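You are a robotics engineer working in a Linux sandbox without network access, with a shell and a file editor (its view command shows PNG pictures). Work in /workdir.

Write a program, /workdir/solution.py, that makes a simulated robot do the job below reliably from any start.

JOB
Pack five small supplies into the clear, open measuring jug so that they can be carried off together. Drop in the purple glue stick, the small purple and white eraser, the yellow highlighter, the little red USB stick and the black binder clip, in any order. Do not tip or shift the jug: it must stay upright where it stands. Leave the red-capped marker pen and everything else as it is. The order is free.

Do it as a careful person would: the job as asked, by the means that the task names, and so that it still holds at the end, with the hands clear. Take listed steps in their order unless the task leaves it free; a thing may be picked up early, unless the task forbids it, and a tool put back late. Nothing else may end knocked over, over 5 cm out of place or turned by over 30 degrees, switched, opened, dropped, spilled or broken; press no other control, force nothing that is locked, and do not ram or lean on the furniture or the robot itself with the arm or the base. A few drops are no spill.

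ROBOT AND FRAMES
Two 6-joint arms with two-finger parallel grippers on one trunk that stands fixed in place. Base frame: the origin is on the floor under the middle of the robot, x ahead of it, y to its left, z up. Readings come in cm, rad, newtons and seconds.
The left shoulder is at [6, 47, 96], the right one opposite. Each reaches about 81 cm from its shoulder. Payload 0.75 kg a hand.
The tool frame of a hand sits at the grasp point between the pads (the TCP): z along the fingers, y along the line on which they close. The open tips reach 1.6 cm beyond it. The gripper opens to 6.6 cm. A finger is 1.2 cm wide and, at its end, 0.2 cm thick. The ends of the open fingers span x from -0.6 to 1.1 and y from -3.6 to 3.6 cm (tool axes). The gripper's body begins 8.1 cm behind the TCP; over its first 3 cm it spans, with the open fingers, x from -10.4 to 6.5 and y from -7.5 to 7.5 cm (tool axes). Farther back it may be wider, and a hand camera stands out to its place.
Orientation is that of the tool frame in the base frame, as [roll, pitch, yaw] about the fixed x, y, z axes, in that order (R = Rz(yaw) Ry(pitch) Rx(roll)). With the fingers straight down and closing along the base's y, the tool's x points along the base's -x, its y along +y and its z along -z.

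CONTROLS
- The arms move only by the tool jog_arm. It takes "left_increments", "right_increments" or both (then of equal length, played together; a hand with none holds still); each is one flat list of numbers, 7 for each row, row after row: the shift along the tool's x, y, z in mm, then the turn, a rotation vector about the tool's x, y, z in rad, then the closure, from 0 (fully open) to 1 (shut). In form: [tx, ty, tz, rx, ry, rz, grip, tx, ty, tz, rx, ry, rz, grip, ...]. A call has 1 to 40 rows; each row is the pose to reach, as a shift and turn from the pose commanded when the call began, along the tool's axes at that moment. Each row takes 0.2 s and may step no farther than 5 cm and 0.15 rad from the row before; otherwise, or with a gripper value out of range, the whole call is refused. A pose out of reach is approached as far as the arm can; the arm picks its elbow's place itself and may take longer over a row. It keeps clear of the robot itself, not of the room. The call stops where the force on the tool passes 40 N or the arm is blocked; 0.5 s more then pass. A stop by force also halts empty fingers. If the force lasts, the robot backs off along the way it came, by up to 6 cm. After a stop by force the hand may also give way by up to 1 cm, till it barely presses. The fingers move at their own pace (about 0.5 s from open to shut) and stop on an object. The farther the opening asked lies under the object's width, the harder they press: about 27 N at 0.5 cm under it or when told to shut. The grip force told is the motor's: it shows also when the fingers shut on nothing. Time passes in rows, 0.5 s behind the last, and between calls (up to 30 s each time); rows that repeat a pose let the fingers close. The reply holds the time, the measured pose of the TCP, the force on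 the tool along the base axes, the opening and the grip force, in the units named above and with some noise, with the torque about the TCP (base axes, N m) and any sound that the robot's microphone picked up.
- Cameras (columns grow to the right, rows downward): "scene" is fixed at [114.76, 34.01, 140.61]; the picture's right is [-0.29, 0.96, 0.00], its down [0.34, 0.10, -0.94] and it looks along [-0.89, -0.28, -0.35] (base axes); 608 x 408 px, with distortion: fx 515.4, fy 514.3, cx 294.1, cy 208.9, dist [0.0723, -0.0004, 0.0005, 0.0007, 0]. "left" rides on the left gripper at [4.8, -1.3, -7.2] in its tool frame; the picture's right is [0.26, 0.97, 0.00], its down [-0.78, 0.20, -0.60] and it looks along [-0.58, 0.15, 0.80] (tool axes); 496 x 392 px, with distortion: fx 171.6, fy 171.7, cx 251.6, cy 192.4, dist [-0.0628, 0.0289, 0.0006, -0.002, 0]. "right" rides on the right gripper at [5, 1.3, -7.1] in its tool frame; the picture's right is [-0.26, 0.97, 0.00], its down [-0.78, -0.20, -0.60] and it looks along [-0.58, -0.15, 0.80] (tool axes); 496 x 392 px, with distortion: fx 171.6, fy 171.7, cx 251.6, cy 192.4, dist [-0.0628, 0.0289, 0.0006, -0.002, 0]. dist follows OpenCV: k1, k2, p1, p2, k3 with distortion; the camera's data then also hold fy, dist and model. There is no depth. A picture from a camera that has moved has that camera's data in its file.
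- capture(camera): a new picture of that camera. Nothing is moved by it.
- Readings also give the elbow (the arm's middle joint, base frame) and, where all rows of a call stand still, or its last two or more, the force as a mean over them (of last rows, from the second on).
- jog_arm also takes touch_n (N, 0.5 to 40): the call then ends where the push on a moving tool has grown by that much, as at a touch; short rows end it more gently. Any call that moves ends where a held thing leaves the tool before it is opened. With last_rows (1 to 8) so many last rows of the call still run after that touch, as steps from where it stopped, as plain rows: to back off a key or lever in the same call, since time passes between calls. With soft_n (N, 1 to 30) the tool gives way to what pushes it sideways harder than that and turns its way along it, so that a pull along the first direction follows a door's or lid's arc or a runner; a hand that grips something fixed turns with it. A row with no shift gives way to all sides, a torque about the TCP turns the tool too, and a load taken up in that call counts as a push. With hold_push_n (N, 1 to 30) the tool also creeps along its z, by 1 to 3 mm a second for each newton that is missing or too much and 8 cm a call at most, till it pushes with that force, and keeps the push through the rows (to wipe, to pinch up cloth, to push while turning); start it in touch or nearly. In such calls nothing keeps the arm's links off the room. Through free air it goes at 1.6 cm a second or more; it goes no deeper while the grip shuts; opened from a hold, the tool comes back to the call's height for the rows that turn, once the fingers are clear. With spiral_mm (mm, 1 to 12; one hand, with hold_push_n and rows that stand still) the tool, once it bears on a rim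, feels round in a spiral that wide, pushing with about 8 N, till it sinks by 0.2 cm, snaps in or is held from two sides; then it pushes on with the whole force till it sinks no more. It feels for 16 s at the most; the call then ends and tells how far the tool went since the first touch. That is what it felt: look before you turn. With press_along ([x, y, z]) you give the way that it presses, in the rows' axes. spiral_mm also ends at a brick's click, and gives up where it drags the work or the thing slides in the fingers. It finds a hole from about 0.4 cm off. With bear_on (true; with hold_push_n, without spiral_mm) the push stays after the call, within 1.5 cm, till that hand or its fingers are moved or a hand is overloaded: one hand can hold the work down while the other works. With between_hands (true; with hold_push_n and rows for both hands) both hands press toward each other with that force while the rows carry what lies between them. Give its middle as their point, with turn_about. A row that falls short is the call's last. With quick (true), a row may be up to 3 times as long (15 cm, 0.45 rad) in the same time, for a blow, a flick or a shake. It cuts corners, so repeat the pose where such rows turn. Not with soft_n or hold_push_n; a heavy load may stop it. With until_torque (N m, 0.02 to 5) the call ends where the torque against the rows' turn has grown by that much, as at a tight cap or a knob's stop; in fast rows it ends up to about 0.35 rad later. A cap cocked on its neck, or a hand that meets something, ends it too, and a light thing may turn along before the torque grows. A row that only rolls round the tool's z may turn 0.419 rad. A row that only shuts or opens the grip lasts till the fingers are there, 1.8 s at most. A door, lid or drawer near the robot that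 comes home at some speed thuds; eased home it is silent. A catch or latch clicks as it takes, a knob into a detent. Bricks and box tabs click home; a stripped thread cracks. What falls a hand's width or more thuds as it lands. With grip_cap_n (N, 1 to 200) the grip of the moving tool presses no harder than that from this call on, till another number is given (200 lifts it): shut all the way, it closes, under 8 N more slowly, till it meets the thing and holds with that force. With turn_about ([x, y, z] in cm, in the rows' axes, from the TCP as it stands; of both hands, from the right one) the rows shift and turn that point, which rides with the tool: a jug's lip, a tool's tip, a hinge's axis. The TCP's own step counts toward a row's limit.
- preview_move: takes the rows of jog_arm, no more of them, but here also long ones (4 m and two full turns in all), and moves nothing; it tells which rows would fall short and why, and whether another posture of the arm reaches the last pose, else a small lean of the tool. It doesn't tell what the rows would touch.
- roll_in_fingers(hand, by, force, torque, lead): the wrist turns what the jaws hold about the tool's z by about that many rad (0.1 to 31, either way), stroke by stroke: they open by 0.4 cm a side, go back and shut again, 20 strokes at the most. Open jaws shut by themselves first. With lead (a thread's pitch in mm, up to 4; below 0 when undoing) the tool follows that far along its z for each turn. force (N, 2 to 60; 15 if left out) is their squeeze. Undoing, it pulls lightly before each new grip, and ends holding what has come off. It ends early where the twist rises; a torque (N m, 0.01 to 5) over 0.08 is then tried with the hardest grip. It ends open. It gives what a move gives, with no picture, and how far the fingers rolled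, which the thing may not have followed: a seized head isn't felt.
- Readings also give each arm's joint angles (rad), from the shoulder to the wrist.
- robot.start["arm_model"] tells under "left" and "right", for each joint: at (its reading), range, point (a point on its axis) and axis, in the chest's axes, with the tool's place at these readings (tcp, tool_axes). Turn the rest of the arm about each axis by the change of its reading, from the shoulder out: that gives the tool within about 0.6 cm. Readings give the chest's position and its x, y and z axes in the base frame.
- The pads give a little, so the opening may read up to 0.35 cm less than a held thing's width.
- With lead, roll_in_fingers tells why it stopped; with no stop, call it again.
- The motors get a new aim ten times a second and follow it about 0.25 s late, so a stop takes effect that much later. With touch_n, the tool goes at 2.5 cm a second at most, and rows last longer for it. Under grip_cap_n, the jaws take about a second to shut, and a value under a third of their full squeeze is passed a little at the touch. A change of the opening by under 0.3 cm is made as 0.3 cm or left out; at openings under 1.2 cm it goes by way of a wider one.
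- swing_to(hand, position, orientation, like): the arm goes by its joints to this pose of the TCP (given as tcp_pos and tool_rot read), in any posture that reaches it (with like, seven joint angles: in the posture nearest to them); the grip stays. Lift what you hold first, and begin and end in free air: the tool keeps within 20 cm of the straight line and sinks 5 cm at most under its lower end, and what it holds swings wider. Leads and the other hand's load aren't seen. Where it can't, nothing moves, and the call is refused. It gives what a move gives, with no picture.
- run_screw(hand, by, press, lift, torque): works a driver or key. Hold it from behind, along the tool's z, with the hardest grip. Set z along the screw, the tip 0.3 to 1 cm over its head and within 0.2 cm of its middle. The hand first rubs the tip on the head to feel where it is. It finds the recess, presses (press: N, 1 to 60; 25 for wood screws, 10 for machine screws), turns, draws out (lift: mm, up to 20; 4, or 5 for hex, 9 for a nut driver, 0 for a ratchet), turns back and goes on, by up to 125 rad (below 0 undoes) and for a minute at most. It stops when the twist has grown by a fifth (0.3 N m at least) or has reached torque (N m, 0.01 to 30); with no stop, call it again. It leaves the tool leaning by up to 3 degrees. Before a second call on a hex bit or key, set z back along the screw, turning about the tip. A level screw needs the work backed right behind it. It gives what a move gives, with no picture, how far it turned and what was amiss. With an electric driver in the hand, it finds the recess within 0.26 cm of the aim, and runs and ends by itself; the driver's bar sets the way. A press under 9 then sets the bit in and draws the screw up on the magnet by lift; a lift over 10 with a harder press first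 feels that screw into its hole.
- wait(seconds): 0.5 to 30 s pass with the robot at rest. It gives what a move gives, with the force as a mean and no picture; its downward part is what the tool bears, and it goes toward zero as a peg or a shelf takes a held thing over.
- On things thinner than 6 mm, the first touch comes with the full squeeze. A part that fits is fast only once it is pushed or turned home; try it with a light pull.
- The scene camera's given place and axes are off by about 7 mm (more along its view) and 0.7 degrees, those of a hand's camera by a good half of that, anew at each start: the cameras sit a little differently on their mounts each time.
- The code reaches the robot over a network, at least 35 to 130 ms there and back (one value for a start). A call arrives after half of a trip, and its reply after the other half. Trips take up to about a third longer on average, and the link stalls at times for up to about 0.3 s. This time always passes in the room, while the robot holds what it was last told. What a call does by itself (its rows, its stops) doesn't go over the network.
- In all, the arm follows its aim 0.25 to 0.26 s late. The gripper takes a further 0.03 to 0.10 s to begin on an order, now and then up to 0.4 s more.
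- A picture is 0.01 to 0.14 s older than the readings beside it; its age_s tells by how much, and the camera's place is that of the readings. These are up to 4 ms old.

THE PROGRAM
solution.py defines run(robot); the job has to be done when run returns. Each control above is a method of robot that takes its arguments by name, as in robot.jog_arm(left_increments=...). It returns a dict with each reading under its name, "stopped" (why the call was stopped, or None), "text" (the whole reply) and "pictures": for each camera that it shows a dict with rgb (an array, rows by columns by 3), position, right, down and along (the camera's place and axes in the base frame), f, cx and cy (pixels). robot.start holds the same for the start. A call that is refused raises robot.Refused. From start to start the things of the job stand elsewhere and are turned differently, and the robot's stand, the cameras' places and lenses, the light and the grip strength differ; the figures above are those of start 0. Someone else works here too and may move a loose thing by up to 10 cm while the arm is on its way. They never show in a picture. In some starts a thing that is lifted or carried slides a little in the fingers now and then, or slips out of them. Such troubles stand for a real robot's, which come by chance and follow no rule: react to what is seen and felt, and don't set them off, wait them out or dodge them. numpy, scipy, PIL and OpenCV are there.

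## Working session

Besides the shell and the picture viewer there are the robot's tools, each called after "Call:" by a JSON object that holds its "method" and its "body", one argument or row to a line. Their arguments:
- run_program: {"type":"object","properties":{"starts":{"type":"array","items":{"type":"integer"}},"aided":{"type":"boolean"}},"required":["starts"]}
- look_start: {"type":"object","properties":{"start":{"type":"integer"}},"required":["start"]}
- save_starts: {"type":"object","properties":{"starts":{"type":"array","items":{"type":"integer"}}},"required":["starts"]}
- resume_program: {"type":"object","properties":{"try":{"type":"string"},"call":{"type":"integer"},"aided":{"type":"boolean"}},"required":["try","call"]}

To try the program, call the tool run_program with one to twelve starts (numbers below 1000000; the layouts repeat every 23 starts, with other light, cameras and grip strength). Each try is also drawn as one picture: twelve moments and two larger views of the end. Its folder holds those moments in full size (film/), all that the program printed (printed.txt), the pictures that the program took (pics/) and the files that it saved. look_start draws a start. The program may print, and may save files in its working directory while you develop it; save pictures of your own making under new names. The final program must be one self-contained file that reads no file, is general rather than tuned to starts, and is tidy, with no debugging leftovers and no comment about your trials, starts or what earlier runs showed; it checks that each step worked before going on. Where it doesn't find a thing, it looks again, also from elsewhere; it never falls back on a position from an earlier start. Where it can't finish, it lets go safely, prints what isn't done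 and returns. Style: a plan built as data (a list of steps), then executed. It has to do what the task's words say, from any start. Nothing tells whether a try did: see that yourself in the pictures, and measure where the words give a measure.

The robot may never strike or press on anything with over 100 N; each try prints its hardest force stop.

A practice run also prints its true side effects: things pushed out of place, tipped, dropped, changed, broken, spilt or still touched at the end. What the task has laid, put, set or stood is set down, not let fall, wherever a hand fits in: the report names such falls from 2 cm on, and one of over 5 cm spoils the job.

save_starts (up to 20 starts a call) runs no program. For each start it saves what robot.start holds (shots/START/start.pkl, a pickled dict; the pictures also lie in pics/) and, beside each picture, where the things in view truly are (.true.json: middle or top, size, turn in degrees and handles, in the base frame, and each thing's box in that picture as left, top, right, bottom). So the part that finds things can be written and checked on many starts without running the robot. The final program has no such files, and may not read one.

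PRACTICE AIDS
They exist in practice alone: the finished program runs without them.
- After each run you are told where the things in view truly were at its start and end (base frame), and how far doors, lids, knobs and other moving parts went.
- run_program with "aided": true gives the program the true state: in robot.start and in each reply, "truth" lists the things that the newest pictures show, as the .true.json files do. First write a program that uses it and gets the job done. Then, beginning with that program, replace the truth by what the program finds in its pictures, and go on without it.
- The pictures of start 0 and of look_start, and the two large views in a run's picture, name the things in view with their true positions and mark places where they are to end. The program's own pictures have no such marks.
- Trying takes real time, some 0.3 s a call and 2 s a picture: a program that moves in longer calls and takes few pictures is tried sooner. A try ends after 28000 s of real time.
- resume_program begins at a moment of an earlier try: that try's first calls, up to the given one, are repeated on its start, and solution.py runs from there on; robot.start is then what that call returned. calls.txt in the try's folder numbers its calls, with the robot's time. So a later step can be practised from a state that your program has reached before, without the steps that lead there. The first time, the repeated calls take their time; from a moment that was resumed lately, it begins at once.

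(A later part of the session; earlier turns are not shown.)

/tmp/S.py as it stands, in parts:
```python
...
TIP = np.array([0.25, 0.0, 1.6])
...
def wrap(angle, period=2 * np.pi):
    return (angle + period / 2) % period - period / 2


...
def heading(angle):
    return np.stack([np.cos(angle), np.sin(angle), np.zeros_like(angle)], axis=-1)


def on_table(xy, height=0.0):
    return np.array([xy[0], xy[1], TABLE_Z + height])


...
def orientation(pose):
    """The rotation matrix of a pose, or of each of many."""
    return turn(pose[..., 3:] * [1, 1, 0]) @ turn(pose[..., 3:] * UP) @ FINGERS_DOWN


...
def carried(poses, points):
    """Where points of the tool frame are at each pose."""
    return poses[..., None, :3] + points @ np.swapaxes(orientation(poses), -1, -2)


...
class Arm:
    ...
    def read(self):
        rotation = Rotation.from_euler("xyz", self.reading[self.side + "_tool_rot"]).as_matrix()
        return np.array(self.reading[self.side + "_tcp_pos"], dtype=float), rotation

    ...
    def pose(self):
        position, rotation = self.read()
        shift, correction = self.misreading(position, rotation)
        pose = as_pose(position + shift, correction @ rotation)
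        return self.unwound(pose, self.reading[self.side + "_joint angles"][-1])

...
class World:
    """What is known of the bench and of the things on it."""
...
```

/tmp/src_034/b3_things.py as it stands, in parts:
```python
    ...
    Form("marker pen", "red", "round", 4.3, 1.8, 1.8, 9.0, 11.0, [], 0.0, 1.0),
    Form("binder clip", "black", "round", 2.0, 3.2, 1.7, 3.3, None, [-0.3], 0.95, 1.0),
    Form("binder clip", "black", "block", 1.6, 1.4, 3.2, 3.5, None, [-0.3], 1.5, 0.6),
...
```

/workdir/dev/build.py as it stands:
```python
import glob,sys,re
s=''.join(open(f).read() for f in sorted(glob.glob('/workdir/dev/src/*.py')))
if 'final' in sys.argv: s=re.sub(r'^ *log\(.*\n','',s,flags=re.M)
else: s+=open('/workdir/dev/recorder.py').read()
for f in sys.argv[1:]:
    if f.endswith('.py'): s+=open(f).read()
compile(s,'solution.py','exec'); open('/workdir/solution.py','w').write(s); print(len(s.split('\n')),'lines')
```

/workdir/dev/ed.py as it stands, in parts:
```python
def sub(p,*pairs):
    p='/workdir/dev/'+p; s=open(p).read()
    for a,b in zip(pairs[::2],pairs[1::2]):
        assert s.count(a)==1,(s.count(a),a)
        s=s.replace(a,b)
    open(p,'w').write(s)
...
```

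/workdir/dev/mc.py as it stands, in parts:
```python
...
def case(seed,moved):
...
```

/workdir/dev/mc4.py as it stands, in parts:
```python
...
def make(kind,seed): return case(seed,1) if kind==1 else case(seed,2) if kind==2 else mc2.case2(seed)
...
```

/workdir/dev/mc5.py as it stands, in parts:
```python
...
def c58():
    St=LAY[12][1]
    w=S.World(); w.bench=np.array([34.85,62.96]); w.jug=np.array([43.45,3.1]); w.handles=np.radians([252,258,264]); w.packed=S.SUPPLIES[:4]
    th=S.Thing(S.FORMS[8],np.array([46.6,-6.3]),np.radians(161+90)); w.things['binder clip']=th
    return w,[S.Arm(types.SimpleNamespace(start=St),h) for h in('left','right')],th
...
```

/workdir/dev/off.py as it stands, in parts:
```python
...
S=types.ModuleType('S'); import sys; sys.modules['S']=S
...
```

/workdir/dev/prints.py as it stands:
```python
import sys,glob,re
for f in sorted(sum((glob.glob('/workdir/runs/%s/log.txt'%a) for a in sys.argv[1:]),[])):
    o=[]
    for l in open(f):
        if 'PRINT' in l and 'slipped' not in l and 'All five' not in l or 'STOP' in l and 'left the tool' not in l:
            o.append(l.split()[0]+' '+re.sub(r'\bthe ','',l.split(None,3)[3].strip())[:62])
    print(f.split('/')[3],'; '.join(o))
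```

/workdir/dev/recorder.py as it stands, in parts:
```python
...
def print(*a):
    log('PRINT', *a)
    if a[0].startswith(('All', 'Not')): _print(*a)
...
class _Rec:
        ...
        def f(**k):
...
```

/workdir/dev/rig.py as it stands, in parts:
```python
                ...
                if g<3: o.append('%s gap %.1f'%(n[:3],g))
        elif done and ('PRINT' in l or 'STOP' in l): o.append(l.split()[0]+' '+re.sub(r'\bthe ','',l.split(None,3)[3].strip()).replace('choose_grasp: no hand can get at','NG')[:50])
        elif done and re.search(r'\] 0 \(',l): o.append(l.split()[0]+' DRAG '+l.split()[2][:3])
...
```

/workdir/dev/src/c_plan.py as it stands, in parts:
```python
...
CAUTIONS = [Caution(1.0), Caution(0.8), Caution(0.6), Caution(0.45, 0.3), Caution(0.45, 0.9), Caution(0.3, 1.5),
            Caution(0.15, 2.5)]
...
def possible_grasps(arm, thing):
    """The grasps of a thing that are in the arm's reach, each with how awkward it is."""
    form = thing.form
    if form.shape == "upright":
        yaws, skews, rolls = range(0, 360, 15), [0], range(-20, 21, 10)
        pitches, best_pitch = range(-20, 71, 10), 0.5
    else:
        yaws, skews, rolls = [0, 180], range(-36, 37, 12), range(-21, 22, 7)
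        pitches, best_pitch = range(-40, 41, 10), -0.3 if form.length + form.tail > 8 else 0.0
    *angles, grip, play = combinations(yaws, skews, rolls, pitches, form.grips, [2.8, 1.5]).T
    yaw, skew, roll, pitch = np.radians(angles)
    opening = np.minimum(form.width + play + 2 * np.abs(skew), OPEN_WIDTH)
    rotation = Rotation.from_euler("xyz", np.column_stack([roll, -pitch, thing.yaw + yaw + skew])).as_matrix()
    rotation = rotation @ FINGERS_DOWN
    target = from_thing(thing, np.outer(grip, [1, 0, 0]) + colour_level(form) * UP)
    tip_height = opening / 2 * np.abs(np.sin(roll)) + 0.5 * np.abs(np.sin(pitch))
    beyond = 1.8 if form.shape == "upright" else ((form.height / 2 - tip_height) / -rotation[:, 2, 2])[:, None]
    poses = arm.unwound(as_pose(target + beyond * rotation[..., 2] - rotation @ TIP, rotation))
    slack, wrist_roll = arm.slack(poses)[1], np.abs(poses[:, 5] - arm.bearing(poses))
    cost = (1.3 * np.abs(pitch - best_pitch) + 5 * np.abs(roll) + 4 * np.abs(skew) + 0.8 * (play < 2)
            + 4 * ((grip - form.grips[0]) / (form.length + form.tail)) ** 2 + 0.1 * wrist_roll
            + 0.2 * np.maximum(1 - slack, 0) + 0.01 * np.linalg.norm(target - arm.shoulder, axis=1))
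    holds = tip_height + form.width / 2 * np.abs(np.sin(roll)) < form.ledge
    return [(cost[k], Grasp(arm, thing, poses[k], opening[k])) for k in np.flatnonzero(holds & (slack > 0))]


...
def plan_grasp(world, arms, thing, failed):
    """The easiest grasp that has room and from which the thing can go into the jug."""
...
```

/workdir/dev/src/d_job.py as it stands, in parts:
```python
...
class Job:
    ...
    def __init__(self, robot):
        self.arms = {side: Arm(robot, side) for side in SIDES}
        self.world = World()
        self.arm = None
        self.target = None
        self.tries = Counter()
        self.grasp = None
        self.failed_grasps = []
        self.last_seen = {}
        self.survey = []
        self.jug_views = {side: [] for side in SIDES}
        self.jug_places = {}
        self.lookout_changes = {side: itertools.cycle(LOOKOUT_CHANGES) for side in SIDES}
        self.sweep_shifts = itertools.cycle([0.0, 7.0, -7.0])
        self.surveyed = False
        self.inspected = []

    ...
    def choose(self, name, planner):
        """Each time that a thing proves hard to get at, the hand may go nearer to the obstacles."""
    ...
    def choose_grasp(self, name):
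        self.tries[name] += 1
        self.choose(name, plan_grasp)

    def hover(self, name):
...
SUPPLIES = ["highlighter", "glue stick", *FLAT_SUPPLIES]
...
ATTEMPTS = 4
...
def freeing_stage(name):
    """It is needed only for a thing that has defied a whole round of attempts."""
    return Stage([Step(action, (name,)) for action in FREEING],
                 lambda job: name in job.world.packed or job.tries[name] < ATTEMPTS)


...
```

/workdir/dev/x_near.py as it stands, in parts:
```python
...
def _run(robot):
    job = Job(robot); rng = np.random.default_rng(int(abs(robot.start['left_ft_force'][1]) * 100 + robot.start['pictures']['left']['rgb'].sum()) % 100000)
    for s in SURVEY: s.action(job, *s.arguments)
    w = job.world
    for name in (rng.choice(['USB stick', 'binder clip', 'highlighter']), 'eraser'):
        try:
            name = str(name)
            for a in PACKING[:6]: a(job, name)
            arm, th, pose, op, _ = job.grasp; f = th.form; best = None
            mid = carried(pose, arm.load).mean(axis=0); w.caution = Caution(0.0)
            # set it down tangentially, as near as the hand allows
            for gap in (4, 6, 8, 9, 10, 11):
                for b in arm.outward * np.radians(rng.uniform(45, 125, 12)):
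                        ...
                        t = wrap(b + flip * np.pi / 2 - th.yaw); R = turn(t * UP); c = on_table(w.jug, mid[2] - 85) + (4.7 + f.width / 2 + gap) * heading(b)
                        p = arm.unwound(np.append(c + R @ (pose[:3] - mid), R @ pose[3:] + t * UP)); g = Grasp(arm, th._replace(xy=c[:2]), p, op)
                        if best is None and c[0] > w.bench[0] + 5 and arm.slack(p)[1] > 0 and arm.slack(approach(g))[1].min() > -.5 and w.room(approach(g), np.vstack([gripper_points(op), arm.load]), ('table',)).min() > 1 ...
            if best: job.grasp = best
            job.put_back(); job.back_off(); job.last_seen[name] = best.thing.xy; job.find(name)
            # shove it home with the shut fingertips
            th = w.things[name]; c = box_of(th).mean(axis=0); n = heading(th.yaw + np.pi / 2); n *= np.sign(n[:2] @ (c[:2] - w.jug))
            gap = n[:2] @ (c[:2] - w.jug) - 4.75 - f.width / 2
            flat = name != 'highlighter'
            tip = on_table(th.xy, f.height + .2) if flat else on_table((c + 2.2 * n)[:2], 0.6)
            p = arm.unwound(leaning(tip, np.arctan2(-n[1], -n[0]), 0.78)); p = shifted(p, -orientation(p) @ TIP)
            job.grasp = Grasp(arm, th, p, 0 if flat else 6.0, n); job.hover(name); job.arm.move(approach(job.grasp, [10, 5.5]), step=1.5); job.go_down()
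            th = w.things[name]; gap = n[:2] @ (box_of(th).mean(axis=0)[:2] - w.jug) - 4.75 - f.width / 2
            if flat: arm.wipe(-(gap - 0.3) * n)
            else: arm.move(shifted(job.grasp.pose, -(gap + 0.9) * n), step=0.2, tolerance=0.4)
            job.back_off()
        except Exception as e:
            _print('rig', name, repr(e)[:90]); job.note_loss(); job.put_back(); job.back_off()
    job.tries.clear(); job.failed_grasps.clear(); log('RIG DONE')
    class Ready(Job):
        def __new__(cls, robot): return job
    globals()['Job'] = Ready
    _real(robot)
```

Call:
{"method": "run_program", "body": {
  "starts": [1,2,4,6,7,9,11,14],
  "aided": true
}}

```text
start 1: the program ran to its end; ended at 193 s after 130 calls; force stops 0; side effects: none; picture: runs/036_start1/film.png
truly, at the start (base frame, cm): glue stick middle [54.0, 20.9, 89.8], turned -159.0 degrees; measuring jug middle [41.0, -0.2, 92.2], turned -72.0 degrees; eraser middle [34.3, 24.5, 85.6], turned -83.0 degrees; highlighter middle [47.8, -30.7, 85.8], turned -61.0 degrees; usb stick middle [33.3, -24.2, 85.4], turned 129.0 degrees; binder clip middle [39.3, -22.6, 85.8], turned 177.0 degrees; marker pen middle [44.0, 27.0, 85.9], turned 0.0 degrees
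truly, at the end (base frame, cm): glue stick middle [54.0, 20.9, 89.8], turned -159.0 degrees; measuring jug middle [41.0, -0.2, 92.2], turned -72.0 degrees; eraser middle [34.3, 24.5, 85.6], turned -83.0 degrees; highlighter middle [47.8, -30.7, 85.8], turned -61.0 degrees; binder clip middle [38.9, -0.9, 87.9], turned 21.0 degrees; marker pen middle [44.0, 27.0, 85.9], turned 0.0 degrees
truly, parts that move: pen case lid turns from 0 (shut) to 100 (open) degrees: -0 at the start, -0 to -0 on the way, -0 at the end; pen case lid turns from 0 (shut) to 100 (open) degrees: -0 at the start, -0 to -0 on the way, -0 at the end; pen case lid turns from 0 (shut) to 100 (open) degrees: -0 at the start, -0 to -0 on the way, -0 at the end; main switch turns from 0 (shut) to 90 (open) degrees: 90 at the start, 90 to 90 on the way, 90 at the end
All five supplies are in the jug.
setbacks 0 cpu 12

start 2: the program ran to its end; ended at 381 s after 257 calls; force stops 0; side effects: highlighter on the floor; picture: runs/036_start2/film.png
truly, at the start (base frame, cm): glue stick middle [53.9, 25.2, 89.8], turned 132.0 degrees; measuring jug middle [39.2, 3.9, 92.2], turned 176.0 degrees; eraser middle [35.8, 18.0, 85.6], turned -47.0 degrees; highlighter middle [50.6, -22.3, 85.8], turned 54.0 degrees; usb stick middle [39.6, -17.3, 85.4], turned 29.0 degrees; binder clip middle [33.7, -24.3, 85.8], turned 75.0 degrees; marker pen middle [44.0, 32.0, 85.9], turned 0.0 degrees
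truly, at the end (base frame, cm): glue stick middle [53.9, 25.2, 89.8], turned 132.0 degrees; measuring jug middle [39.2, 3.9, 92.2], turned 176.0 degrees; eraser middle [35.8, 18.0, 85.6], turned -47.0 degrees; highlighter middle [26.5, -16.4, 0.8], turned 1.0 degrees; binder clip middle [41.3, 1.9, 87.9], turned -84.0 degrees; marker pen middle [44.0, 32.0, 85.9], turned 0.0 degrees
truly, parts that move: pen case lid turns from 0 (shut) to 100 (open) degrees: -0 at the start, -0 to -0 on the way, -0 at the end; pen case lid turns from 0 (shut) to 100 (open) degrees: -0 at the start, -0 to -0 on the way, -0 at the end; pen case lid turns from 0 (shut) to 100 (open) degrees: -0 at the start, -0 to -0 on the way, -0 at the end; pen button slides from 0 (shut) to 5 (open) mm: -0 at the start, -0 to -0 on the way, -0 at the end; main switch turns from 0 (shut) to 90 (open) degrees: 90 at the start, 90 to 90 on the way, 90 at the end
All five supplies are in the jug.
setbacks 4 cpu 25

start 4: the program ran to its end; ended at 173 s after 119 calls; force stops 0; side effects: none; picture: runs/036_start4/film.png
truly, at the start (base frame, cm): glue stick middle [43.7, 17.8, 89.8], turned 83.0 degrees; measuring jug middle [42.1, -1.4, 92.2], turned -4.0 degrees; eraser middle [44.2, 11.9, 85.6], turned 97.0 degrees; highlighter middle [48.8, -27.2, 85.8], turned 95.0 degrees; usb stick middle [38.3, -15.7, 85.4], turned 42.0 degrees; binder clip middle [40.4, -22.8, 85.8], turned -15.0 degrees; marker pen middle [44.0, 27.0, 85.9], turned 0.0 degrees
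truly, at the end (base frame, cm): glue stick middle [43.7, 17.8, 89.8], turned 83.0 degrees; measuring jug middle [42.1, -1.4, 92.2], turned -4.0 degrees; eraser middle [44.2, 11.9, 85.6], turned 97.0 degrees; highlighter middle [48.8, -27.2, 85.8], turned 95.0 degrees; binder clip middle [42.4, 2.0, 87.9], turned 152.0 degrees; marker pen middle [44.0, 27.0, 85.9], turned 0.0 degrees
truly, parts that move: pen case lid turns from 0 (shut) to 100 (open) degrees: -0 at the start, -0 to -0 on the way, -0 at the end; pen case lid turns from 0 (shut) to 100 (open) degrees: -0 at the start, -0 to -0 on the way, -0 at the end; pen case lid turns from 0 (shut) to 100 (open) degrees: -0 at the start, -0 to -0 on the way, -0 at the end; main switch turns from 0 (shut) to 90 (open) degrees: 90 at the start, 90 to 90 on the way, 90 at the end
All five supplies are in the jug.
setbacks 1 cpu 13

start 6: the program ran to its end; ended at 409 s after 176 calls; force stops 0; side effects: none; picture: runs/036_start6/film.png
truly, at the start (base frame, cm): glue stick middle [56.3, 25.7, 89.8], turned -166.0 degrees; measuring jug middle [45.5, 6.8, 92.2], turned -126.0 degrees; eraser middle [31.5, 21.8, 85.6], turned 94.0 degrees; highlighter middle [43.3, -12.3, 85.8], turned -120.0 degrees; usb stick middle [34.8, -14.7, 85.4], turned 49.0 degrees; binder clip middle [49.3, -30.3, 85.8], turned -10.0 degrees; marker pen middle [44.0, 27.0, 85.9], turned 0.0 degrees
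truly, at the end (base frame, cm): glue stick middle [56.3, 25.7, 89.8], turned -166.0 degrees; measuring jug middle [45.5, 6.8, 92.2], turned -126.0 degrees; eraser middle [31.5, 21.8, 85.6], turned 94.0 degrees; highlighter middle [37.4, -18.2, 85.8], turned -130.0 degrees; binder clip middle [55.4, -24.7, 85.8], turned -124.0 degrees; marker pen middle [44.0, 27.0, 85.9], turned 0.0 degrees
truly, parts that move: pen case lid turns from 0 (shut) to 100 (open) degrees: -0 at the start, -0 to -0 on the way, -0 at the end; pen case lid turns from 0 (shut) to 100 (open) degrees: -0 at the start, -0 to -0 on the way, -0 at the end; pen case lid turns from 0 (shut) to 100 (open) degrees: -0 at the start, -0 to -0 on the way, -0 at the end; pen button slides from 0 (shut) to 5 (open) mm: -0 at the start, -0 to -0 on the way, -0 at the end; emergency stop slides from 0 (shut) to 8 (open) mm: 0 at the start, 0 to 0 on the way, 0 at the end; main switch turns from 0 (shut) to 90 (open) degrees: 90 at the start, 90 to 90 on the way, 90 at the end
Not done: still to pack: binder clip
setbacks 28 cpu 187

start 7: the program ran to its end; ended at 148 s after 103 calls; force stops 0; side effects: none; picture: runs/036_start7/film.png
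truly, at the start (base frame, cm): glue stick middle [54.5, 3.8, 89.8], turned -113.0 degrees; measuring jug middle [41.0, -7.9, 92.2], turned 2.0 degrees; eraser middle [33.3, 4.5, 85.6], turned -121.0 degrees; highlighter middle [52.4, -37.4, 85.8], turned -59.0 degrees; usb stick middle [46.1, -24.2, 85.4], turned 135.0 degrees; binder clip middle [37.7, -25.6, 85.8], turned -25.0 degrees; marker pen middle [44.0, 22.0, 85.9], turned 0.0 degrees
truly, at the end (base frame, cm): glue stick middle [54.5, 3.8, 89.8], turned -113.0 degrees; measuring jug middle [41.0, -7.9, 92.2], turned 2.0 degrees; eraser middle [33.3, 4.5, 85.6], turned -121.0 degrees; highlighter middle [52.4, -37.4, 85.8], turned -59.0 degrees; marker pen middle [44.0, 22.0, 85.9], turned 0.0 degrees
truly, parts that move: pen case lid turns from 0 (shut) to 100 (open) degrees: -0 at the start, -0 to -0 on the way, -0 at the end; pen case lid turns from 0 (shut) to 100 (open) degrees: -0 at the start, -0 to -0 on the way, -0 at the end; pen case lid turns from 0 (shut) to 100 (open) degrees: -0 at the start, -0 to -0 on the way, -0 at the end; emergency stop slides from 0 (shut) to 8 (open) mm: 0 at the start, 0 to 0 on the way, 0 at the end; main switch turns from 0 (shut) to 90 (open) degrees: 90 at the start, 90 to 90 on the way, 90 at the end
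All five supplies are in the jug.
setbacks 0 cpu 11

start 9: the program ran to its end; ended at 201 s after 129 calls; force stops 0; side effects: none; picture: runs/036_start9/film.png
truly, at the start (base frame, cm): glue stick middle [34.5, 12.1, 89.8], turned -137.0 degrees; measuring jug middle [41.7, -1.1, 92.2], turned -167.0 degrees; eraser middle [42.8, 21.5, 85.6], turned -95.0 degrees; highlighter middle [48.8, -16.7, 85.8], turned 69.0 degrees; usb stick middle [32.3, -20.4, 85.4], turned -126.0 degrees; binder clip middle [51.5, -28.7, 85.8], turned 32.0 degrees; marker pen middle [44.0, 27.0, 85.9], turned 0.0 degrees
truly, at the end (base frame, cm): glue stick middle [34.5, 12.1, 89.8], turned -137.0 degrees; measuring jug middle [41.7, -1.1, 92.2], turned -168.0 degrees; eraser middle [42.8, 21.5, 85.6], turned -95.0 degrees; highlighter middle [48.8, -16.7, 85.8], turned 69.0 degrees; binder clip middle [45.7, -2.0, 87.9], turned -102.0 degrees; marker pen middle [44.0, 27.0, 85.9], turned 0.0 degrees
truly, parts that move: pen case lid turns from 0 (shut) to 100 (open) degrees: -0 at the start, -0 to -0 on the way, -0 at the end; pen case lid turns from 0 (shut) to 100 (open) degrees: -0 at the start, -0 to -0 on the way, -0 at the end; pen case lid turns from 0 (shut) to 100 (open) degrees: -0 at the start, -0 to -0 on the way, -0 at the end; pen button slides from 0 (shut) to 5 (open) mm: -0 at the start, -0 to -0 on the way, -0 at the end; emergency stop slides from 0 (shut) to 8 (open) mm: 0 at the start, 0 to 0 on the way, 0 at the end; main switch turns from 0 (shut) to 90 (open) degrees: 90 at the start, 90 to 90 on the way, 90 at the end
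All five supplies are in the jug.
setbacks 2 cpu 12

start 11: the program ran to its end; ended at 219 s after 154 calls; force stops 0; side effects: none; picture: runs/036_start11/film.png
truly, at the start (base frame, cm): glue stick middle [59.0, 19.9, 89.8], turned 39.0 degrees; measuring jug middle [51.6, -3.6, 92.2], turned -178.0 degrees; eraser middle [45.5, 7.4, 85.6], turned 173.0 degrees; highlighter middle [57.0, -17.4, 85.8], turned 114.0 degrees; usb stick middle [39.8, -14.7, 85.4], turned 118.0 degrees; binder clip middle [49.7, -34.9, 85.8], turned -141.0 degrees; marker pen middle [49.0, 22.0, 85.9], turned 0.0 degrees
truly, at the end (base frame, cm): glue stick middle [59.0, 19.9, 89.8], turned 39.0 degrees; measuring jug middle [51.6, -3.6, 92.2], turned -178.0 degrees; eraser middle [45.5, 7.4, 85.6], turned 173.0 degrees; highlighter middle [57.0, -17.4, 85.8], turned 114.0 degrees; binder clip middle [55.4, -0.4, 87.9], turned 143.0 degrees; marker pen middle [49.0, 22.0, 85.9], turned 0.0 degrees
truly, parts that move: pen case lid turns from 0 (shut) to 100 (open) degrees: -0 at the start, -0 to -0 on the way, -0 at the end; pen case lid turns from 0 (shut) to 100 (open) degrees: -0 at the start, -0 to -0 on the way, -0 at the end; pen case lid turns from 0 (shut) to 100 (open) degrees: -0 at the start, -0 to -0 on the way, -0 at the end; emergency stop slides from 0 (shut) to 8 (open) mm: 0 at the start, 0 to 0 on the way, 0 at the end
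All five supplies are in the jug.
setbacks 1 cpu 15

start 14: the program ran to its end; ended at 234 s after 153 calls; force stops 0; side effects: none; picture: runs/036_start14/film.png
truly, at the start (base frame, cm): glue stick middle [47.9, 19.6, 89.8], turned -117.0 degrees; measuring jug middle [39.0, 3.5, 92.2], turned -90.0 degrees; eraser middle [38.6, 16.8, 85.6], turned 82.0 degrees; highlighter middle [35.8, -19.0, 85.8], turned 14.0 degrees; usb stick middle [39.0, -9.1, 85.4], turned -147.0 degrees; binder clip middle [32.3, -32.5, 85.8], turned -178.0 degrees; marker pen middle [39.0, 32.0, 85.9], turned 0.0 degrees; pen case lid middle [56.8, 16.0, 86.9], turned to -0.0 degrees (shut 0.0, open 100.0); pen case middle [57.0, 16.0, 85.8], turned -90.0 degrees
truly, at the end (base frame, cm): glue stick middle [47.9, 19.6, 89.8], turned -117.0 degrees; measuring jug middle [39.0, 3.5, 92.2], turned -90.0 degrees; eraser middle [38.6, 16.8, 85.6], turned 82.0 degrees; highlighter middle [36.2, -20.9, 85.8], turned 12.0 degrees; marker pen middle [39.0, 32.0, 85.9], turned 0.0 degrees; index card middle [58.0, 35.0, 85.1], turned -86.0 degrees; ink pad middle [61.0, 53.0, 85.8], turned -90.0 degrees
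truly, parts that move: pen case lid turns from 0 (shut) to 100 (open) degrees: -0 at the start, -0 to -0 on the way, -0 at the end; pen case lid turns from 0 (shut) to 100 (open) degrees: -0 at the start, -0 to -0 on the way, -0 at the end; pen case lid turns from 0 (shut) to 100 (open) degrees: -0 at the start, -0 to -0 on the way, -0 at the end; pen button slides from 0 (shut) to 5 (open) mm: -0 at the start, -0 to -0 on the way, -0 at the end; emergency stop slides from 0 (shut) to 8 (open) mm: 0 at the start, 0 to 0 on the way, 0 at the end; main switch turns from 0 (shut) to 90 (open) degrees: 90 at the start, 90 to 90 on the way, 90 at the end
All five supplies are in the jug.
setbacks 1 cpu 22
```

```bash
cd /workdir/dev && python prints.py '036*' | sed 's/choose_grasp: no hand can get at/NG/g' | cut -c1-700; for s in 2 6; do echo == $s; grep -i "truth high\|truth bind\| grip \|right \[\|left \[\|nudge\|STOP" /workdir/runs/036_start$s/log.txt | cut -c1-140 | awk '!/truth binder/ || /85\.8/' | head -42; done; for s in 1 4 7 9 11 14; do echo == $s; grep -i " grip \|right \[\|left \[" /workdir/runs/036_start$s/log.txt | cut -c1-140; done
```

```text
036_start1 
036_start11 45 grip: fingers did not get USB stick
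036_start14 46 carry: stopped in row 6 (right hand): held thing left tool; co
036_start2 38 close_in: hand has no room at USB stick; 50 close_in: hand has no room at USB stick; 60 hover: hand has no room at USB stick; 113 confirm: USB stick has landed beside jug
036_start4 42 grip: fingers did not get USB stick
036_start6 69 grip: fingers did not get binder clip; 83 grip: fingers did not get binder clip; 98 grip: fingers did not get binder clip; 103 NG binder clip; 128 choose_nudge: no hand can get at binder clip; 131 choose_nudge: no hand can get at binder clip; 133 choose_nudge: no hand can get at binder clip; 135 choose_nudge: no hand can get at binder clip; 137 NG binder clip; 139 NG binder clip; 141 NG binder clip; 143 NG binder clip; 145 choose_nudge: no hand can get at binder clip; 147 choose_nudge: no hand can get at binder clip; 149 choose_nudge: no hand can get at binder clip; 151 choose_nudge: no hand can get at binder clip; 153 NG binder clip; 155 NG binder clip; 157 NG binder clip; 159
036_start7 
036_start9 40 close_in: USB stick is not where it was; 75 hover: hand has no room at binder clip
== 2
  1   0.0       truth highlighter [ 50.6 -22.3  85.8  54.    0. ]
  1   0.0       truth binder clip [ 33.7 -24.3  85.8  75.    0. ]
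 33  46.1 USB stick right [ 42.15 -15.57  86.59] [-9.75 17.46 29.19] 4.70 (1.0, 0.0)
 37  54.9       truth highlighter [ 46.3 -15.9  85.8  53.  161. ]
 38  54.9       truth highlighter [ 45.1 -15.   85.8  54.  100. ]
 39  56.3       truth highlighter [ 45.  -15.   85.8  54.   90. ]
 44  62.3 USB stick right [ 42.12 -15.35  86.94] [-14.75  15.15  62.74] 5.96 (1.0, 0.0)
 56  76.6 USB stick right [ 41.69 -15.8   86.76] [ -17.76    9.19 -117.36] 5.96 (1.0, 0.0)
 65  95.9 USB stick right [ 41.75 -15.75  86.76] [ -15.96   12.05 -127.05] 5.54 (0.45, 0.3)
 73 113.6       truth highlighter [ 44.7 -14.8  85.8  53.  108. ]
 75 119.0       truth highlighter [ 43.  -14.   87.7  55.  152. ]
 75 119.0   grip [ 0.06 -0.06  0.01] [-0.22  0.43  0.15] 0.88 3.00
 76 120.7       truth highlighter [ 42.7 -14.2  91.8  55.  151. ]
 77 121.8       truth highlighter [ 43.  -14.   93.6  55.  152. ]
 78 126.5       truth highlighter [ 38.6  -9.1 104.4 166.  153. ]
 79 130.0       truth highlighter [  41.    -7.7  109.4 -123.   149. ]
 80 130.0       truth highlighter [  41.1   -7.7  109.4 -123.   149. ]
 81 131.8       truth highlighter [  38.    -0.9  105.3 -123.   148. ]
 82 132.6       truth highlighter [  38.1   -0.7  104.9 -123.   148. ]
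 83 133.9       truth highlighter [  37.7   -0.5  102.3 -123.   149. ]
 84 135.1       truth highlighter [ 22.4  -6.   72.1 128.  106. ]
 85 136.5       truth highlighter [ 26.5 -16.4   0.8   1.   90. ]
113 170.4 binder clip right [ 31.58 -23.31  86.51] [ -7.52 -29.04 165.48] 6.00 (1.0, 0.0)
124 191.8   grip [ 0.02  0.18 -0.03] [ 0.16 -0.12  0.41] 1.33 3.80
189 276.6 USB stick right [ 31.66 -18.54  86.7 ] [  1.74  -9.85 -30.  ] 0 (1.0, 0.0)
201 299.2   nudged [5.45 7.16 0.  ] [5.41 6.61 0.01] [-12.8, -16.0, 4.0]
207 308.2 USB stick right [36.22 -8.78 86.51] [ 26.8   13.48 -63.29] 3.70 (1.0, 0.0)
217 324.6   grip [-0.05 -0.05 -0.  ] [0.13 0.02 0.12] 0.77 6.50
== 6
  1   0.0       truth highlighter [  43.3  -12.3   85.8 -120.     0. ]
  1   0.0       truth binder clip [ 49.3 -30.3  85.8 -10.    0. ]
 33  45.5 USB stick right [ 36.94 -12.62  86.59] [-12.34  15.74  38.09] 5.12 (1.0, 0.0)
 38  54.0       truth highlighter [  42.4  -13.2   85.9 -120.     0. ]
 39  55.7       truth highlighter [  37.7  -18.2   85.9 -120.     0. ]
 40  57.9       truth highlighter [  37.4  -18.2   85.8 -130.    54. ]
 42  60.3   grip [-0.02 -0.05 -0.04] [-0.17 -0.1   0.42] 1.09 4.20
 56  79.8 binder clip right [ 48.97 -27.77  87.1 ] [-37.08 -16.3  -74.54] 6.60 (1.0, 0.0)
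 69 100.3       truth binder clip [ 50.1 -30.7  85.8  -1.    0. ]
 69 100.3   grip [ 0.12 -0.15  0.11] [-0.36 -0.34  0.3 ] 0.00 3.60
 74 108.8 binder clip right [ 49.7  -28.46  86.9 ] [-24.21 -18.93 116.11] 6.60 (1.0, 0.0)
 83 123.5       truth binder clip [ 50.8 -30.8  85.8   2.    0. ]
 83 123.5   grip [ 0.09 -0.12 -0.02] [-0.18 -0.12  0.22] 0.00 4.50
 89 135.1 binder clip right [ 50.69 -28.95  86.71] [-31.09 -25.16 -51.02] 6.60 (1.0, 0.0)
 98 149.3       truth binder clip [  54.7  -25.9   85.8 -114.     0. ]
 98 149.3   grip [ 0.12 -0.01  0.05] [-0.22 -0.29  0.2 ] 0.00 6.10
 99 150.9       truth binder clip [  55.4  -24.7   85.8 -124.     0. ]
128 188.4 PRINT choose_nudge: no hand can get at the binder clip
131 204.1 PRINT choose_nudge: no hand can get at the binder clip
133 214.4 PRINT choose_nudge: no hand can get at the binder clip
135 222.7 PRINT choose_nudge: no hand can get at the binder clip
145 248.6 PRINT choose_nudge: no hand can get at the binder clip
147 262.8 PRINT choose_nudge: no hand can get at the binder clip
149 280.2 PRINT choose_nudge: no hand can get at the binder clip
151 297.7 PRINT choose_nudge: no hand can get at the binder clip
161 329.8 PRINT choose_nudge: no hand can get at the binder clip
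163 346.2 PRINT choose_nudge: no hand can get at the binder clip
165 361.8 PRINT choose_nudge: no hand can get at the binder clip
167 376.6 PRINT choose_nudge: no hand can get at the binder clip
== 1
 33  46.7 USB stick right [ 31.55 -22.03  86.51] [-23.56 -18.57 128.25] 4.70 (1.0, 0.0)
 42  63.0   grip [ 0.   -0.07  0.06] [-0.03  0.09  0.07] 1.10 5.90
 53  81.1 binder clip right [ 39.12 -25.13  86.51] [ 29.84  -3.12 -95.97] 6.00 (1.0, 0.0)
 64 100.3   grip [-0.08  0.14  0.06] [ 0.1  -0.23 -0.48] 1.32 2.90
== 4
 33  46.1 USB stick right [ 39.97 -14.13  86.98] [11.88 -2.73 42.4 ] 4.70 (1.0, 0.0)
 42  61.2   grip [-0.04  0.    0.15] [ 0.17 -0.01 -0.3 ] 0.00 1.30
 47  68.2 USB stick right [34.36 -7.69 86.99] [39.91 -6.91 71.92] 4.70 (1.0, 0.0)
 57  82.5   grip [0.21 0.14 0.29] [-0.08 -0.53 -0.37] 1.08 2.00
 67  96.9 binder clip right [ 40.53 -21.15  86.71] [ -9.88   1.54 -98.84] 6.00 (1.0, 0.0)
 78 116.2   grip [0.06 0.01 0.08] [-0.09  0.1   0.31] 1.32 8.80
== 7
 33  43.9 USB stick right [ 44.29 -22.39  86.98] [ -1.46 -12.1  -41.54] 4.70 (1.0, 0.0)
 42  60.6   grip [ 0.07 -0.13  0.08] [-0.43  0.19 -0.32] 1.69 1.60
 53  76.8 binder clip right [ 38.26 -24.2   86.6 ] [   0.     -0.   -115.86] 6.00 (1.0, 0.0)
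 63  95.0   grip [-0.09 -0.14 -0.03] [-0.09  0.25 -0.19] 1.33 3.20
== 9
 33  45.2 USB stick right [ 30.78 -22.76  86.59] [  16.56  -11.22 -124.13] 4.70 (1.0, 0.0)
 46  72.2 USB stick right [ 38.23 -24.77  86.51] [  27.14  -12.78 -115.22] 4.70 (1.0, 0.0)
 59  92.2   grip [ 0.18 -0.06  0.01] [ 0.09 -0.24 -0.01] 1.68 1.40
 71 113.9 binder clip right [ 49.88 -27.09  86.51] [-23.7  -18.4  127.83] 6.00 (1.0, 0.0)
 79 128.2 binder clip right [ 50.3  -27.13  87.12] [-20.69 -22.72 -54.23] 6.00 (1.0, 0.0)
 89 144.0   grip [-0.08 -0.19 -0.01] [-0.67  0.34  0.14] 1.29 1.60
== 11
 33  45.5 USB stick right [ 37.86 -11.88  86.69] [-26.03 -31.04 131.75] 5.12 (1.0, 0.0)
 45  65.0   grip [ 0.13 -0.07 -0.04] [ 0.27 -0.05 -0.23] 0.00 2.60
 51  76.2 USB stick right [ 47.15 -17.68  86.51] [ 11.87 -27.55 203.31] 4.70 (1.0, 0.0)
 62  93.8   grip [0.23 0.16 0.11] [ 0.35 -0.23  0.16] 1.70 0.90
 75 116.9 binder clip right [ 50.45 -36.18  87.12] [ 27.75  13.2  127.35] 6.00 (1.0, 0.0)
 88 135.8   grip [-0.15  0.02 -0.06] [0.22 0.16 0.14] 1.34 2.00
== 14
 33  45.0 USB stick right [ 36.19 -10.97  86.39] [ 14.51 -37.27 201.27] 5.12 (1.0, 0.0)
 44  65.8   grip [0.12 0.19 0.05] [-0.08 -0.01 -0.08] 1.09 2.70
 51  80.2 USB stick right [ 42.74 -27.25  86.51] [ 29.01   7.64 -75.24] 4.70 (1.0, 0.0)
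 63 105.6   grip [ 0.17 -0.02  0.06] [ 0.18 -0.2  -0.59] 1.09 3.70
 77 128.7 binder clip right [ 32.88 -34.57  86.51] [ 29.87   2.82 -84.61] 6.00 (1.0, 0.0)
 87 145.0   grip [0.08 0.04 0.03] [-0.02 -0.18 -0.11] 1.32 2.30
```

```bash
cd /workdir/dev && python - <<'EOF'
from ed import *
sub('src/b3_things.py','3.3, None, [-0.3], 0.95','3.3, None, [-0.3, 3.0], 0.95')
sub('src/c_plan.py','''    holds = tip_height + form.width / 2 * np.abs(np.sin(roll)) < form.ledge
''','''    askew_on_wires = (form.name == "binder clip") & (grip > form.length) & (np.abs(skew) > 0.25)
    holds = (tip_height + form.width / 2 * np.abs(np.sin(roll)) < form.ledge) & ~askew_on_wires
''')
sub('src/d_job.py','''        self.choose(name, plan_grasp)
''','''        self.cramped.add(name)
        self.choose(name, plan_grasp)
        self.cramped.remove(name)
''','''        self.tries = Counter()
''','''        self.tries = Counter()
        self.cramped = set()
''','for a thing that has defied a whole round of attempts.','for a thing that no hand can get at even with the least caution.',
'name in job.world.packed or job.tries[name] < ATTEMPTS','name not in job.cramped or job.tries[name] < len(CAUTIONS)')
s=open('x_near.py').read()
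s=s.replace("flat = name != 'highlighter'","flat = False").replace("on_table((c + 2.2 * n)[:2], 0.6)","on_table((c + (f.width / 2 + 1.4) * n)[:2], 0.36)").replace("0 if flat else 6.0, n)","2.5, 0 * n)").replace("gap + 0.9","gap + 0.75").replace("['USB stick', 'binder clip', 'highlighter']","['USB stick']").replace("0.78","0.7").replace("job.tries.clear();","job.tries.clear(); job.cramped.clear(); SUPPLIES[:] = ['highlighter', 'glue stick', 'eraser', 'USB stick', 'binder clip'];")
open('x_near.py','w').write(s)
EOF
python build.py; grep -i "truth usb" /workdir/runs/036_start2/log.txt | head -12; cat > t19.py <<'EOF'
from mc5 import *
for a in ((0,0),(1,443),(1,652)):
    w,arms,th=make(*a) if a[0] else c58()
    for k in (0,1,2,3,6):
        w.caution=S.CAUTIONS[k]; g=S.plan_grasp(w,arms,th,[])
        if g: print(a,k,g.pose[:3],np.degrees(g.pose[3:]),g.opening); break
EOF
python t19.py
```

```text
1594 lines
  1   0.0       truth usb stick [ 39.6 -17.3  85.4  29.    0. ]
 75 119.0       truth usb stick [  34.3  -15.4   85.9 -113.    90. ]
201 299.2       truth usb stick [ 36.2  -8.9  85.9 -64.   90. ]
202 300.4       truth usb stick [ 36.2  -8.9  85.9 -63.   90. ]
203 302.1       truth usb stick [ 36.2  -8.8  85.9 -62.   90. ]
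217 324.6       truth usb stick [ 36.   -8.9  85.9 -62.   90. ]
218 326.3       truth usb stick [ 36.7 -11.8  89.1 -62.   92. ]
219 327.4       truth usb stick [ 37.5 -11.7  91.  -62.   90. ]
220 332.1       truth usb stick [ 42.7  -5.9 107.   38.   84. ]
221 333.3       truth usb stick [ 43.4  -4.9 106.2  57.   91. ]
222 333.3       truth usb stick [ 43.4  -4.8 106.2  57.   91. ]
223 335.1       truth usb stick [ 40.9   3.8 105.8  58.   91. ]
(0, 0) 1 [ 45.4 -10.2  86.7] [  40.1   -5.8 -106.4] 6.0
(1, 443) 1 [ 55.8 -29.6  86.8] [  8.5 -29.5 184.2] 4.7
```

Call:
{"method": "run_program", "body": {
  "starts": [58],
  "aided": true
}}

```text
start 58: the program ran to its end; ended at 302 s after 193 calls; force stops 0; side effects: none; picture: runs/037_start58/film.png
truly, at the start (base frame, cm): glue stick middle [60.1, 8.9, 89.8], turned -151.0 degrees; measuring jug middle [43.4, 2.0, 92.2], turned -102.0 degrees; eraser middle [42.0, 24.2, 85.6], turned -134.0 degrees; highlighter middle [55.1, -16.6, 85.8], turned -4.0 degrees; usb stick middle [38.7, -17.2, 85.4], turned 78.0 degrees; binder clip middle [44.3, -16.2, 85.8], turned 152.0 degrees; marker pen middle [49.0, 32.0, 85.9], turned 0.0 degrees
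truly, at the end (base frame, cm): glue stick middle [44.8, 3.1, 89.2], turned 164.0 degrees; measuring jug middle [43.4, 1.9, 92.2], turned -102.0 degrees; eraser middle [41.9, 1.5, 89.3], turned 137.0 degrees; highlighter middle [43.0, 4.2, 89.8], turned -112.0 degrees; usb stick middle [44.4, 3.8, 91.5], turned 49.0 degrees; binder clip middle [44.0, 2.9, 92.3], turned 138.0 degrees; marker pen middle [49.0, 32.0, 85.9], turned 0.0 degrees
truly, parts that move: pen case lid turns from 0 (shut) to 100 (open) degrees: -0 at the start, -0 to -0 on the way, -0 at the end; pen button slides from 0 (shut) to 5 (open) mm: -0 at the start, -0 to -0 on the way, -0 at the end; pen case lid turns from 0 (shut) to 100 (open) degrees: -0 at the start, -0 to -0 on the way, -0 at the end; pen case lid turns from 0 (shut) to 100 (open) degrees: -0 at the start, -0 to -0 on the way, -0 at the end
All five supplies are in the jug.
setbacks 1 cpu 30
```

```bash
cd /workdir/dev && tail -3 /workdir/runs/034_start58/calls.txt | cut -c1-150; python prints.py '037*'; cat > x_res.py <<'EOF'

_wi = World.__init__
def _wi2(self):
    _wi(self); self.packed = SUPPLIES[:4]
World.__init__ = _wi2
EOF
python build.py x_res.py
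```

```text
207 388.9 s jog_arm
208 389.0 s capture
209 395.3 s jog_arm
037_start58 114 grip: fingers did not get USB stick
1599 lines
```

Call:
{"method": "resume_program", "body": {
  "try": "034_start58",
  "call": 209,
  "aided": true
}}

```text
start 58: the program ran to its end; ended at 517 s after 84 calls; force stops 0; side effects: none; picture: runs/038_start58/film.png
truly, at the start (base frame, cm): glue stick middle [60.1, 8.9, 89.8], turned -151.0 degrees; measuring jug middle [43.4, 2.0, 92.2], turned -102.0 degrees; eraser middle [42.0, 24.2, 85.6], turned -134.0 degrees; highlighter middle [55.1, -16.6, 85.8], turned -4.0 degrees; usb stick middle [38.7, -17.2, 85.4], turned 78.0 degrees; binder clip middle [44.3, -16.2, 85.8], turned 152.0 degrees; marker pen middle [49.0, 32.0, 85.9], turned 0.0 degrees
truly, at the end (base frame, cm): glue stick middle [44.5, 2.5, 91.5], turned 179.0 degrees; measuring jug middle [43.4, 1.9, 92.2], turned -102.0 degrees; highlighter middle [43.8, 3.7, 89.9], turned -125.0 degrees; binder clip middle [41.1, 5.5, 89.5], turned -126.0 degrees; marker pen middle [49.0, 32.0, 85.9], turned 0.0 degrees
truly, parts that move: pen case lid turns from 0 (shut) to 100 (open) degrees: -0 at the start, -0 to -0 on the way, -0 at the end; pen button slides from 0 (shut) to 5 (open) mm: -0 at the start, -0 to -0 on the way, -0 at the end; pen case lid turns from 0 (shut) to 100 (open) degrees: -0 at the start, -0 to -0 on the way, -0 at the end; pen case lid turns from 0 (shut) to 100 (open) degrees: -0 at the start, -0 to -0 on the way, -0 at the end; top drawer unit drawer slides from 0 (shut) to 455 (open) mm: 0 at the start, 0 to 0 on the way, 0 at the end; main switch turns from 0 (shut) to 90 (open) degrees: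 90 at the start, 90 to 90 on the way, 90 at the end
All five supplies are in the jug.
setbacks 0 cpu 11
```

```bash
cd /workdir/dev && awk '$1>=103 && $1<=132' /workdir/runs/037_start58/log.txt | grep -v "jug\|fused" | cut -c1-130; echo; awk '$1>=33 && $1<=50' /workdir/runs/034_start81/log.txt | grep -v "jug\|fused" | cut -c1-130; cat > t20.py <<'EOF'
from mc import *
def one(a):
    w,arms,th=case(*a)
    for k in (0,2,4,6):
        w.caution=S.CAUTIONS[k]; g=S.plan_grasp(w,arms,th,[])
        if g:
            R=S.orientation(g.pose); tip=S.carried(g.pose,S.TIP[None])[0]; cl=R[:,1]
            return a,k,round(float((tip[:2]-th.xy)@S.heading(np.float64(th.yaw))[:2]),1),round(np.degrees(np.arcsin(cl[2]))),round(np.degrees(S.wrap(np.arctan2(cl[1],cl[0])-np.pi/2-th.yaw,np.pi)))
    return a,-1,0,0,0
from multiprocessing import Pool
with Pool(2) as p: R=p.map(one,[(s,m) for m in(0,1) for s in range(575) if (s//23)%5==4])
print(len(R),[r for r in R if r[2]>1.5 or r[1]<0]); print('skewed body',[r for r in R if r[2]<1.5 and abs(r[4])>15])
EOF
OMP_NUM_THREADS=1 python t20.py
```

```text
104 177.1     saw USB5(38.5,-18.3)0.53
104 177.1     saw 
104 177.1 USB stick right [ 38.3  -20.    86.59] [ 19.78  -2.95 -98.48] 4.70 (1.0, 0.0)
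108 187.2     saw USB5(38.5,-17.7)0.68 bin8(45.0,-14.7)0.81
108 187.2   aim [ 38.54 -17.7 ] [-0.01  0.64] -3.44
110 189.5       truth usb stick [ 38.9 -17.8  85.4  78.    0. ]
110 189.5     saw USB5(38.5,-17.9)0.69 bin8(44.9,-14.9)0.64
110 189.5   aim [ 38.52 -17.91] [-0.02 -0.21] 0.41
111 191.1       truth usb stick [ 41.3 -25.8  85.4  78.    0. ]
112 193.2   touch -0.01 [-0.2, -3.4, 15.2] False
114 195.4   grip [-0.07 -0.07  0.  ] [-0.09  0.03  0.  ] 0.00 1.90
114 195.4 PRINT grip: the fingers did not get the USB stick
120 206.9     saw USB5(41.2,-26.3)0.67 bin8(44.9,-14.7)0.76
120 206.9 USB stick right [ 41.44 -24.86  86.6 ] [ 0.  -0.  79.7] 4.70 (1.0, 0.0)
124 211.7     saw USB5(41.1,-26.2)0.75 bin8(44.8,-14.7)0.73
124 211.7   aim [ 41.12 -26.22] [-0.06  0.07] -2.52
127 214.9     saw USB5(41.1,-26.3)0.77 bin8(45.0,-14.7)0.65
127 214.9   aim [ 41.13 -26.32] [ 0.01 -0.1 ] 0.40
129 218.7   touch -0.02 [4.1, 2.2, 17.3] False
131 220.8       truth usb stick [ 41.4 -25.9  85.5  78.    0. ]
131 220.8   grip [ 0.04  0.04 -0.01] [0.09 0.04 0.08] 1.69 3.20
132 222.5       truth usb stick [ 41.2 -26.1  89.8  78.    2. ]

 33  49.9     saw era2(43.0,24.8)0.63 glu0(60.1,8.8)0.68 hig4(55.9,-16.2)0.40 USB5(38.6,-17.7)0.79 mar7(53.6,32.0)0.92 bin8(45.0,-
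 33  49.9 bench [34.87 63.  ] handles [174. 180.] ['eraser', 'glue stick', 'highlighter', 'USB stick', 'marker pen', 'binder clip'
 33  49.9     saw 
 33  49.9 highlighter right [ 50.61 -16.24  86.59] [  7.47 -18.55 201.94] 5.24 (1.0, 0.0)
 37  88.2     saw hig4(55.3,-16.5)0.81 USB5(38.3,-17.7)0.67 bin8(44.8,-14.9)0.82
 37  88.2   aim [ 55.3  -16.54] [-0.62 -0.34] -1.78
 40  92.1     saw hig4(55.2,-16.6)0.25 USB5(38.4,-17.9)0.70 bin8(45.0,-15.0)0.59
 40  92.1   aim [ 55.25 -16.56] [-0.06 -0.01] 1.11
 43  97.1   touch 0.01 [-12.8, -7.1, 9.2] False
 45  99.4       truth highlighter [ 55.  -14.8  85.9  23.    2. ]
 45  99.4   grip [ 0.2  -0.33  0.  ] [ 0.19 -0.16  0.04] 1.49 1.50
 46 101.1       truth highlighter [ 53.1 -15.7  90.6  22.    3. ]
 47 103.0 STOP stopped in row 2 (right hand): the held thing left the tool; the commanded pose is now the measured one
 47 103.0       truth highlighter [ 51.3 -15.8  85.8  20.    0. ]
 47 103.0 PRINT lift: stopped in row 2 (right hand): the held thing left the tool; the commanded pose is now the measured one
230 [((211, 1), 0, 2.8, -5, -5), ((213, 1), 0, 2.8, 0, 0), ((331, 1), 2, 2.9, 6, -4), ((443, 1), 2, 2.8, -6, 4), ((452, 1), 0, 2.9, -5, 5), ((563, 1), 0, 2.9, -5, 5)]
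skewed body [((101, 0), 0, -0.1, 5, -17), ((442, 0), 0, -0.4, 5, 41), ((98, 1), 0, -0.4, 5, 41), ((449, 1), 0, -0.4, 5, 29), ((556, 1), 0, -0.3, 7, -25)]
```

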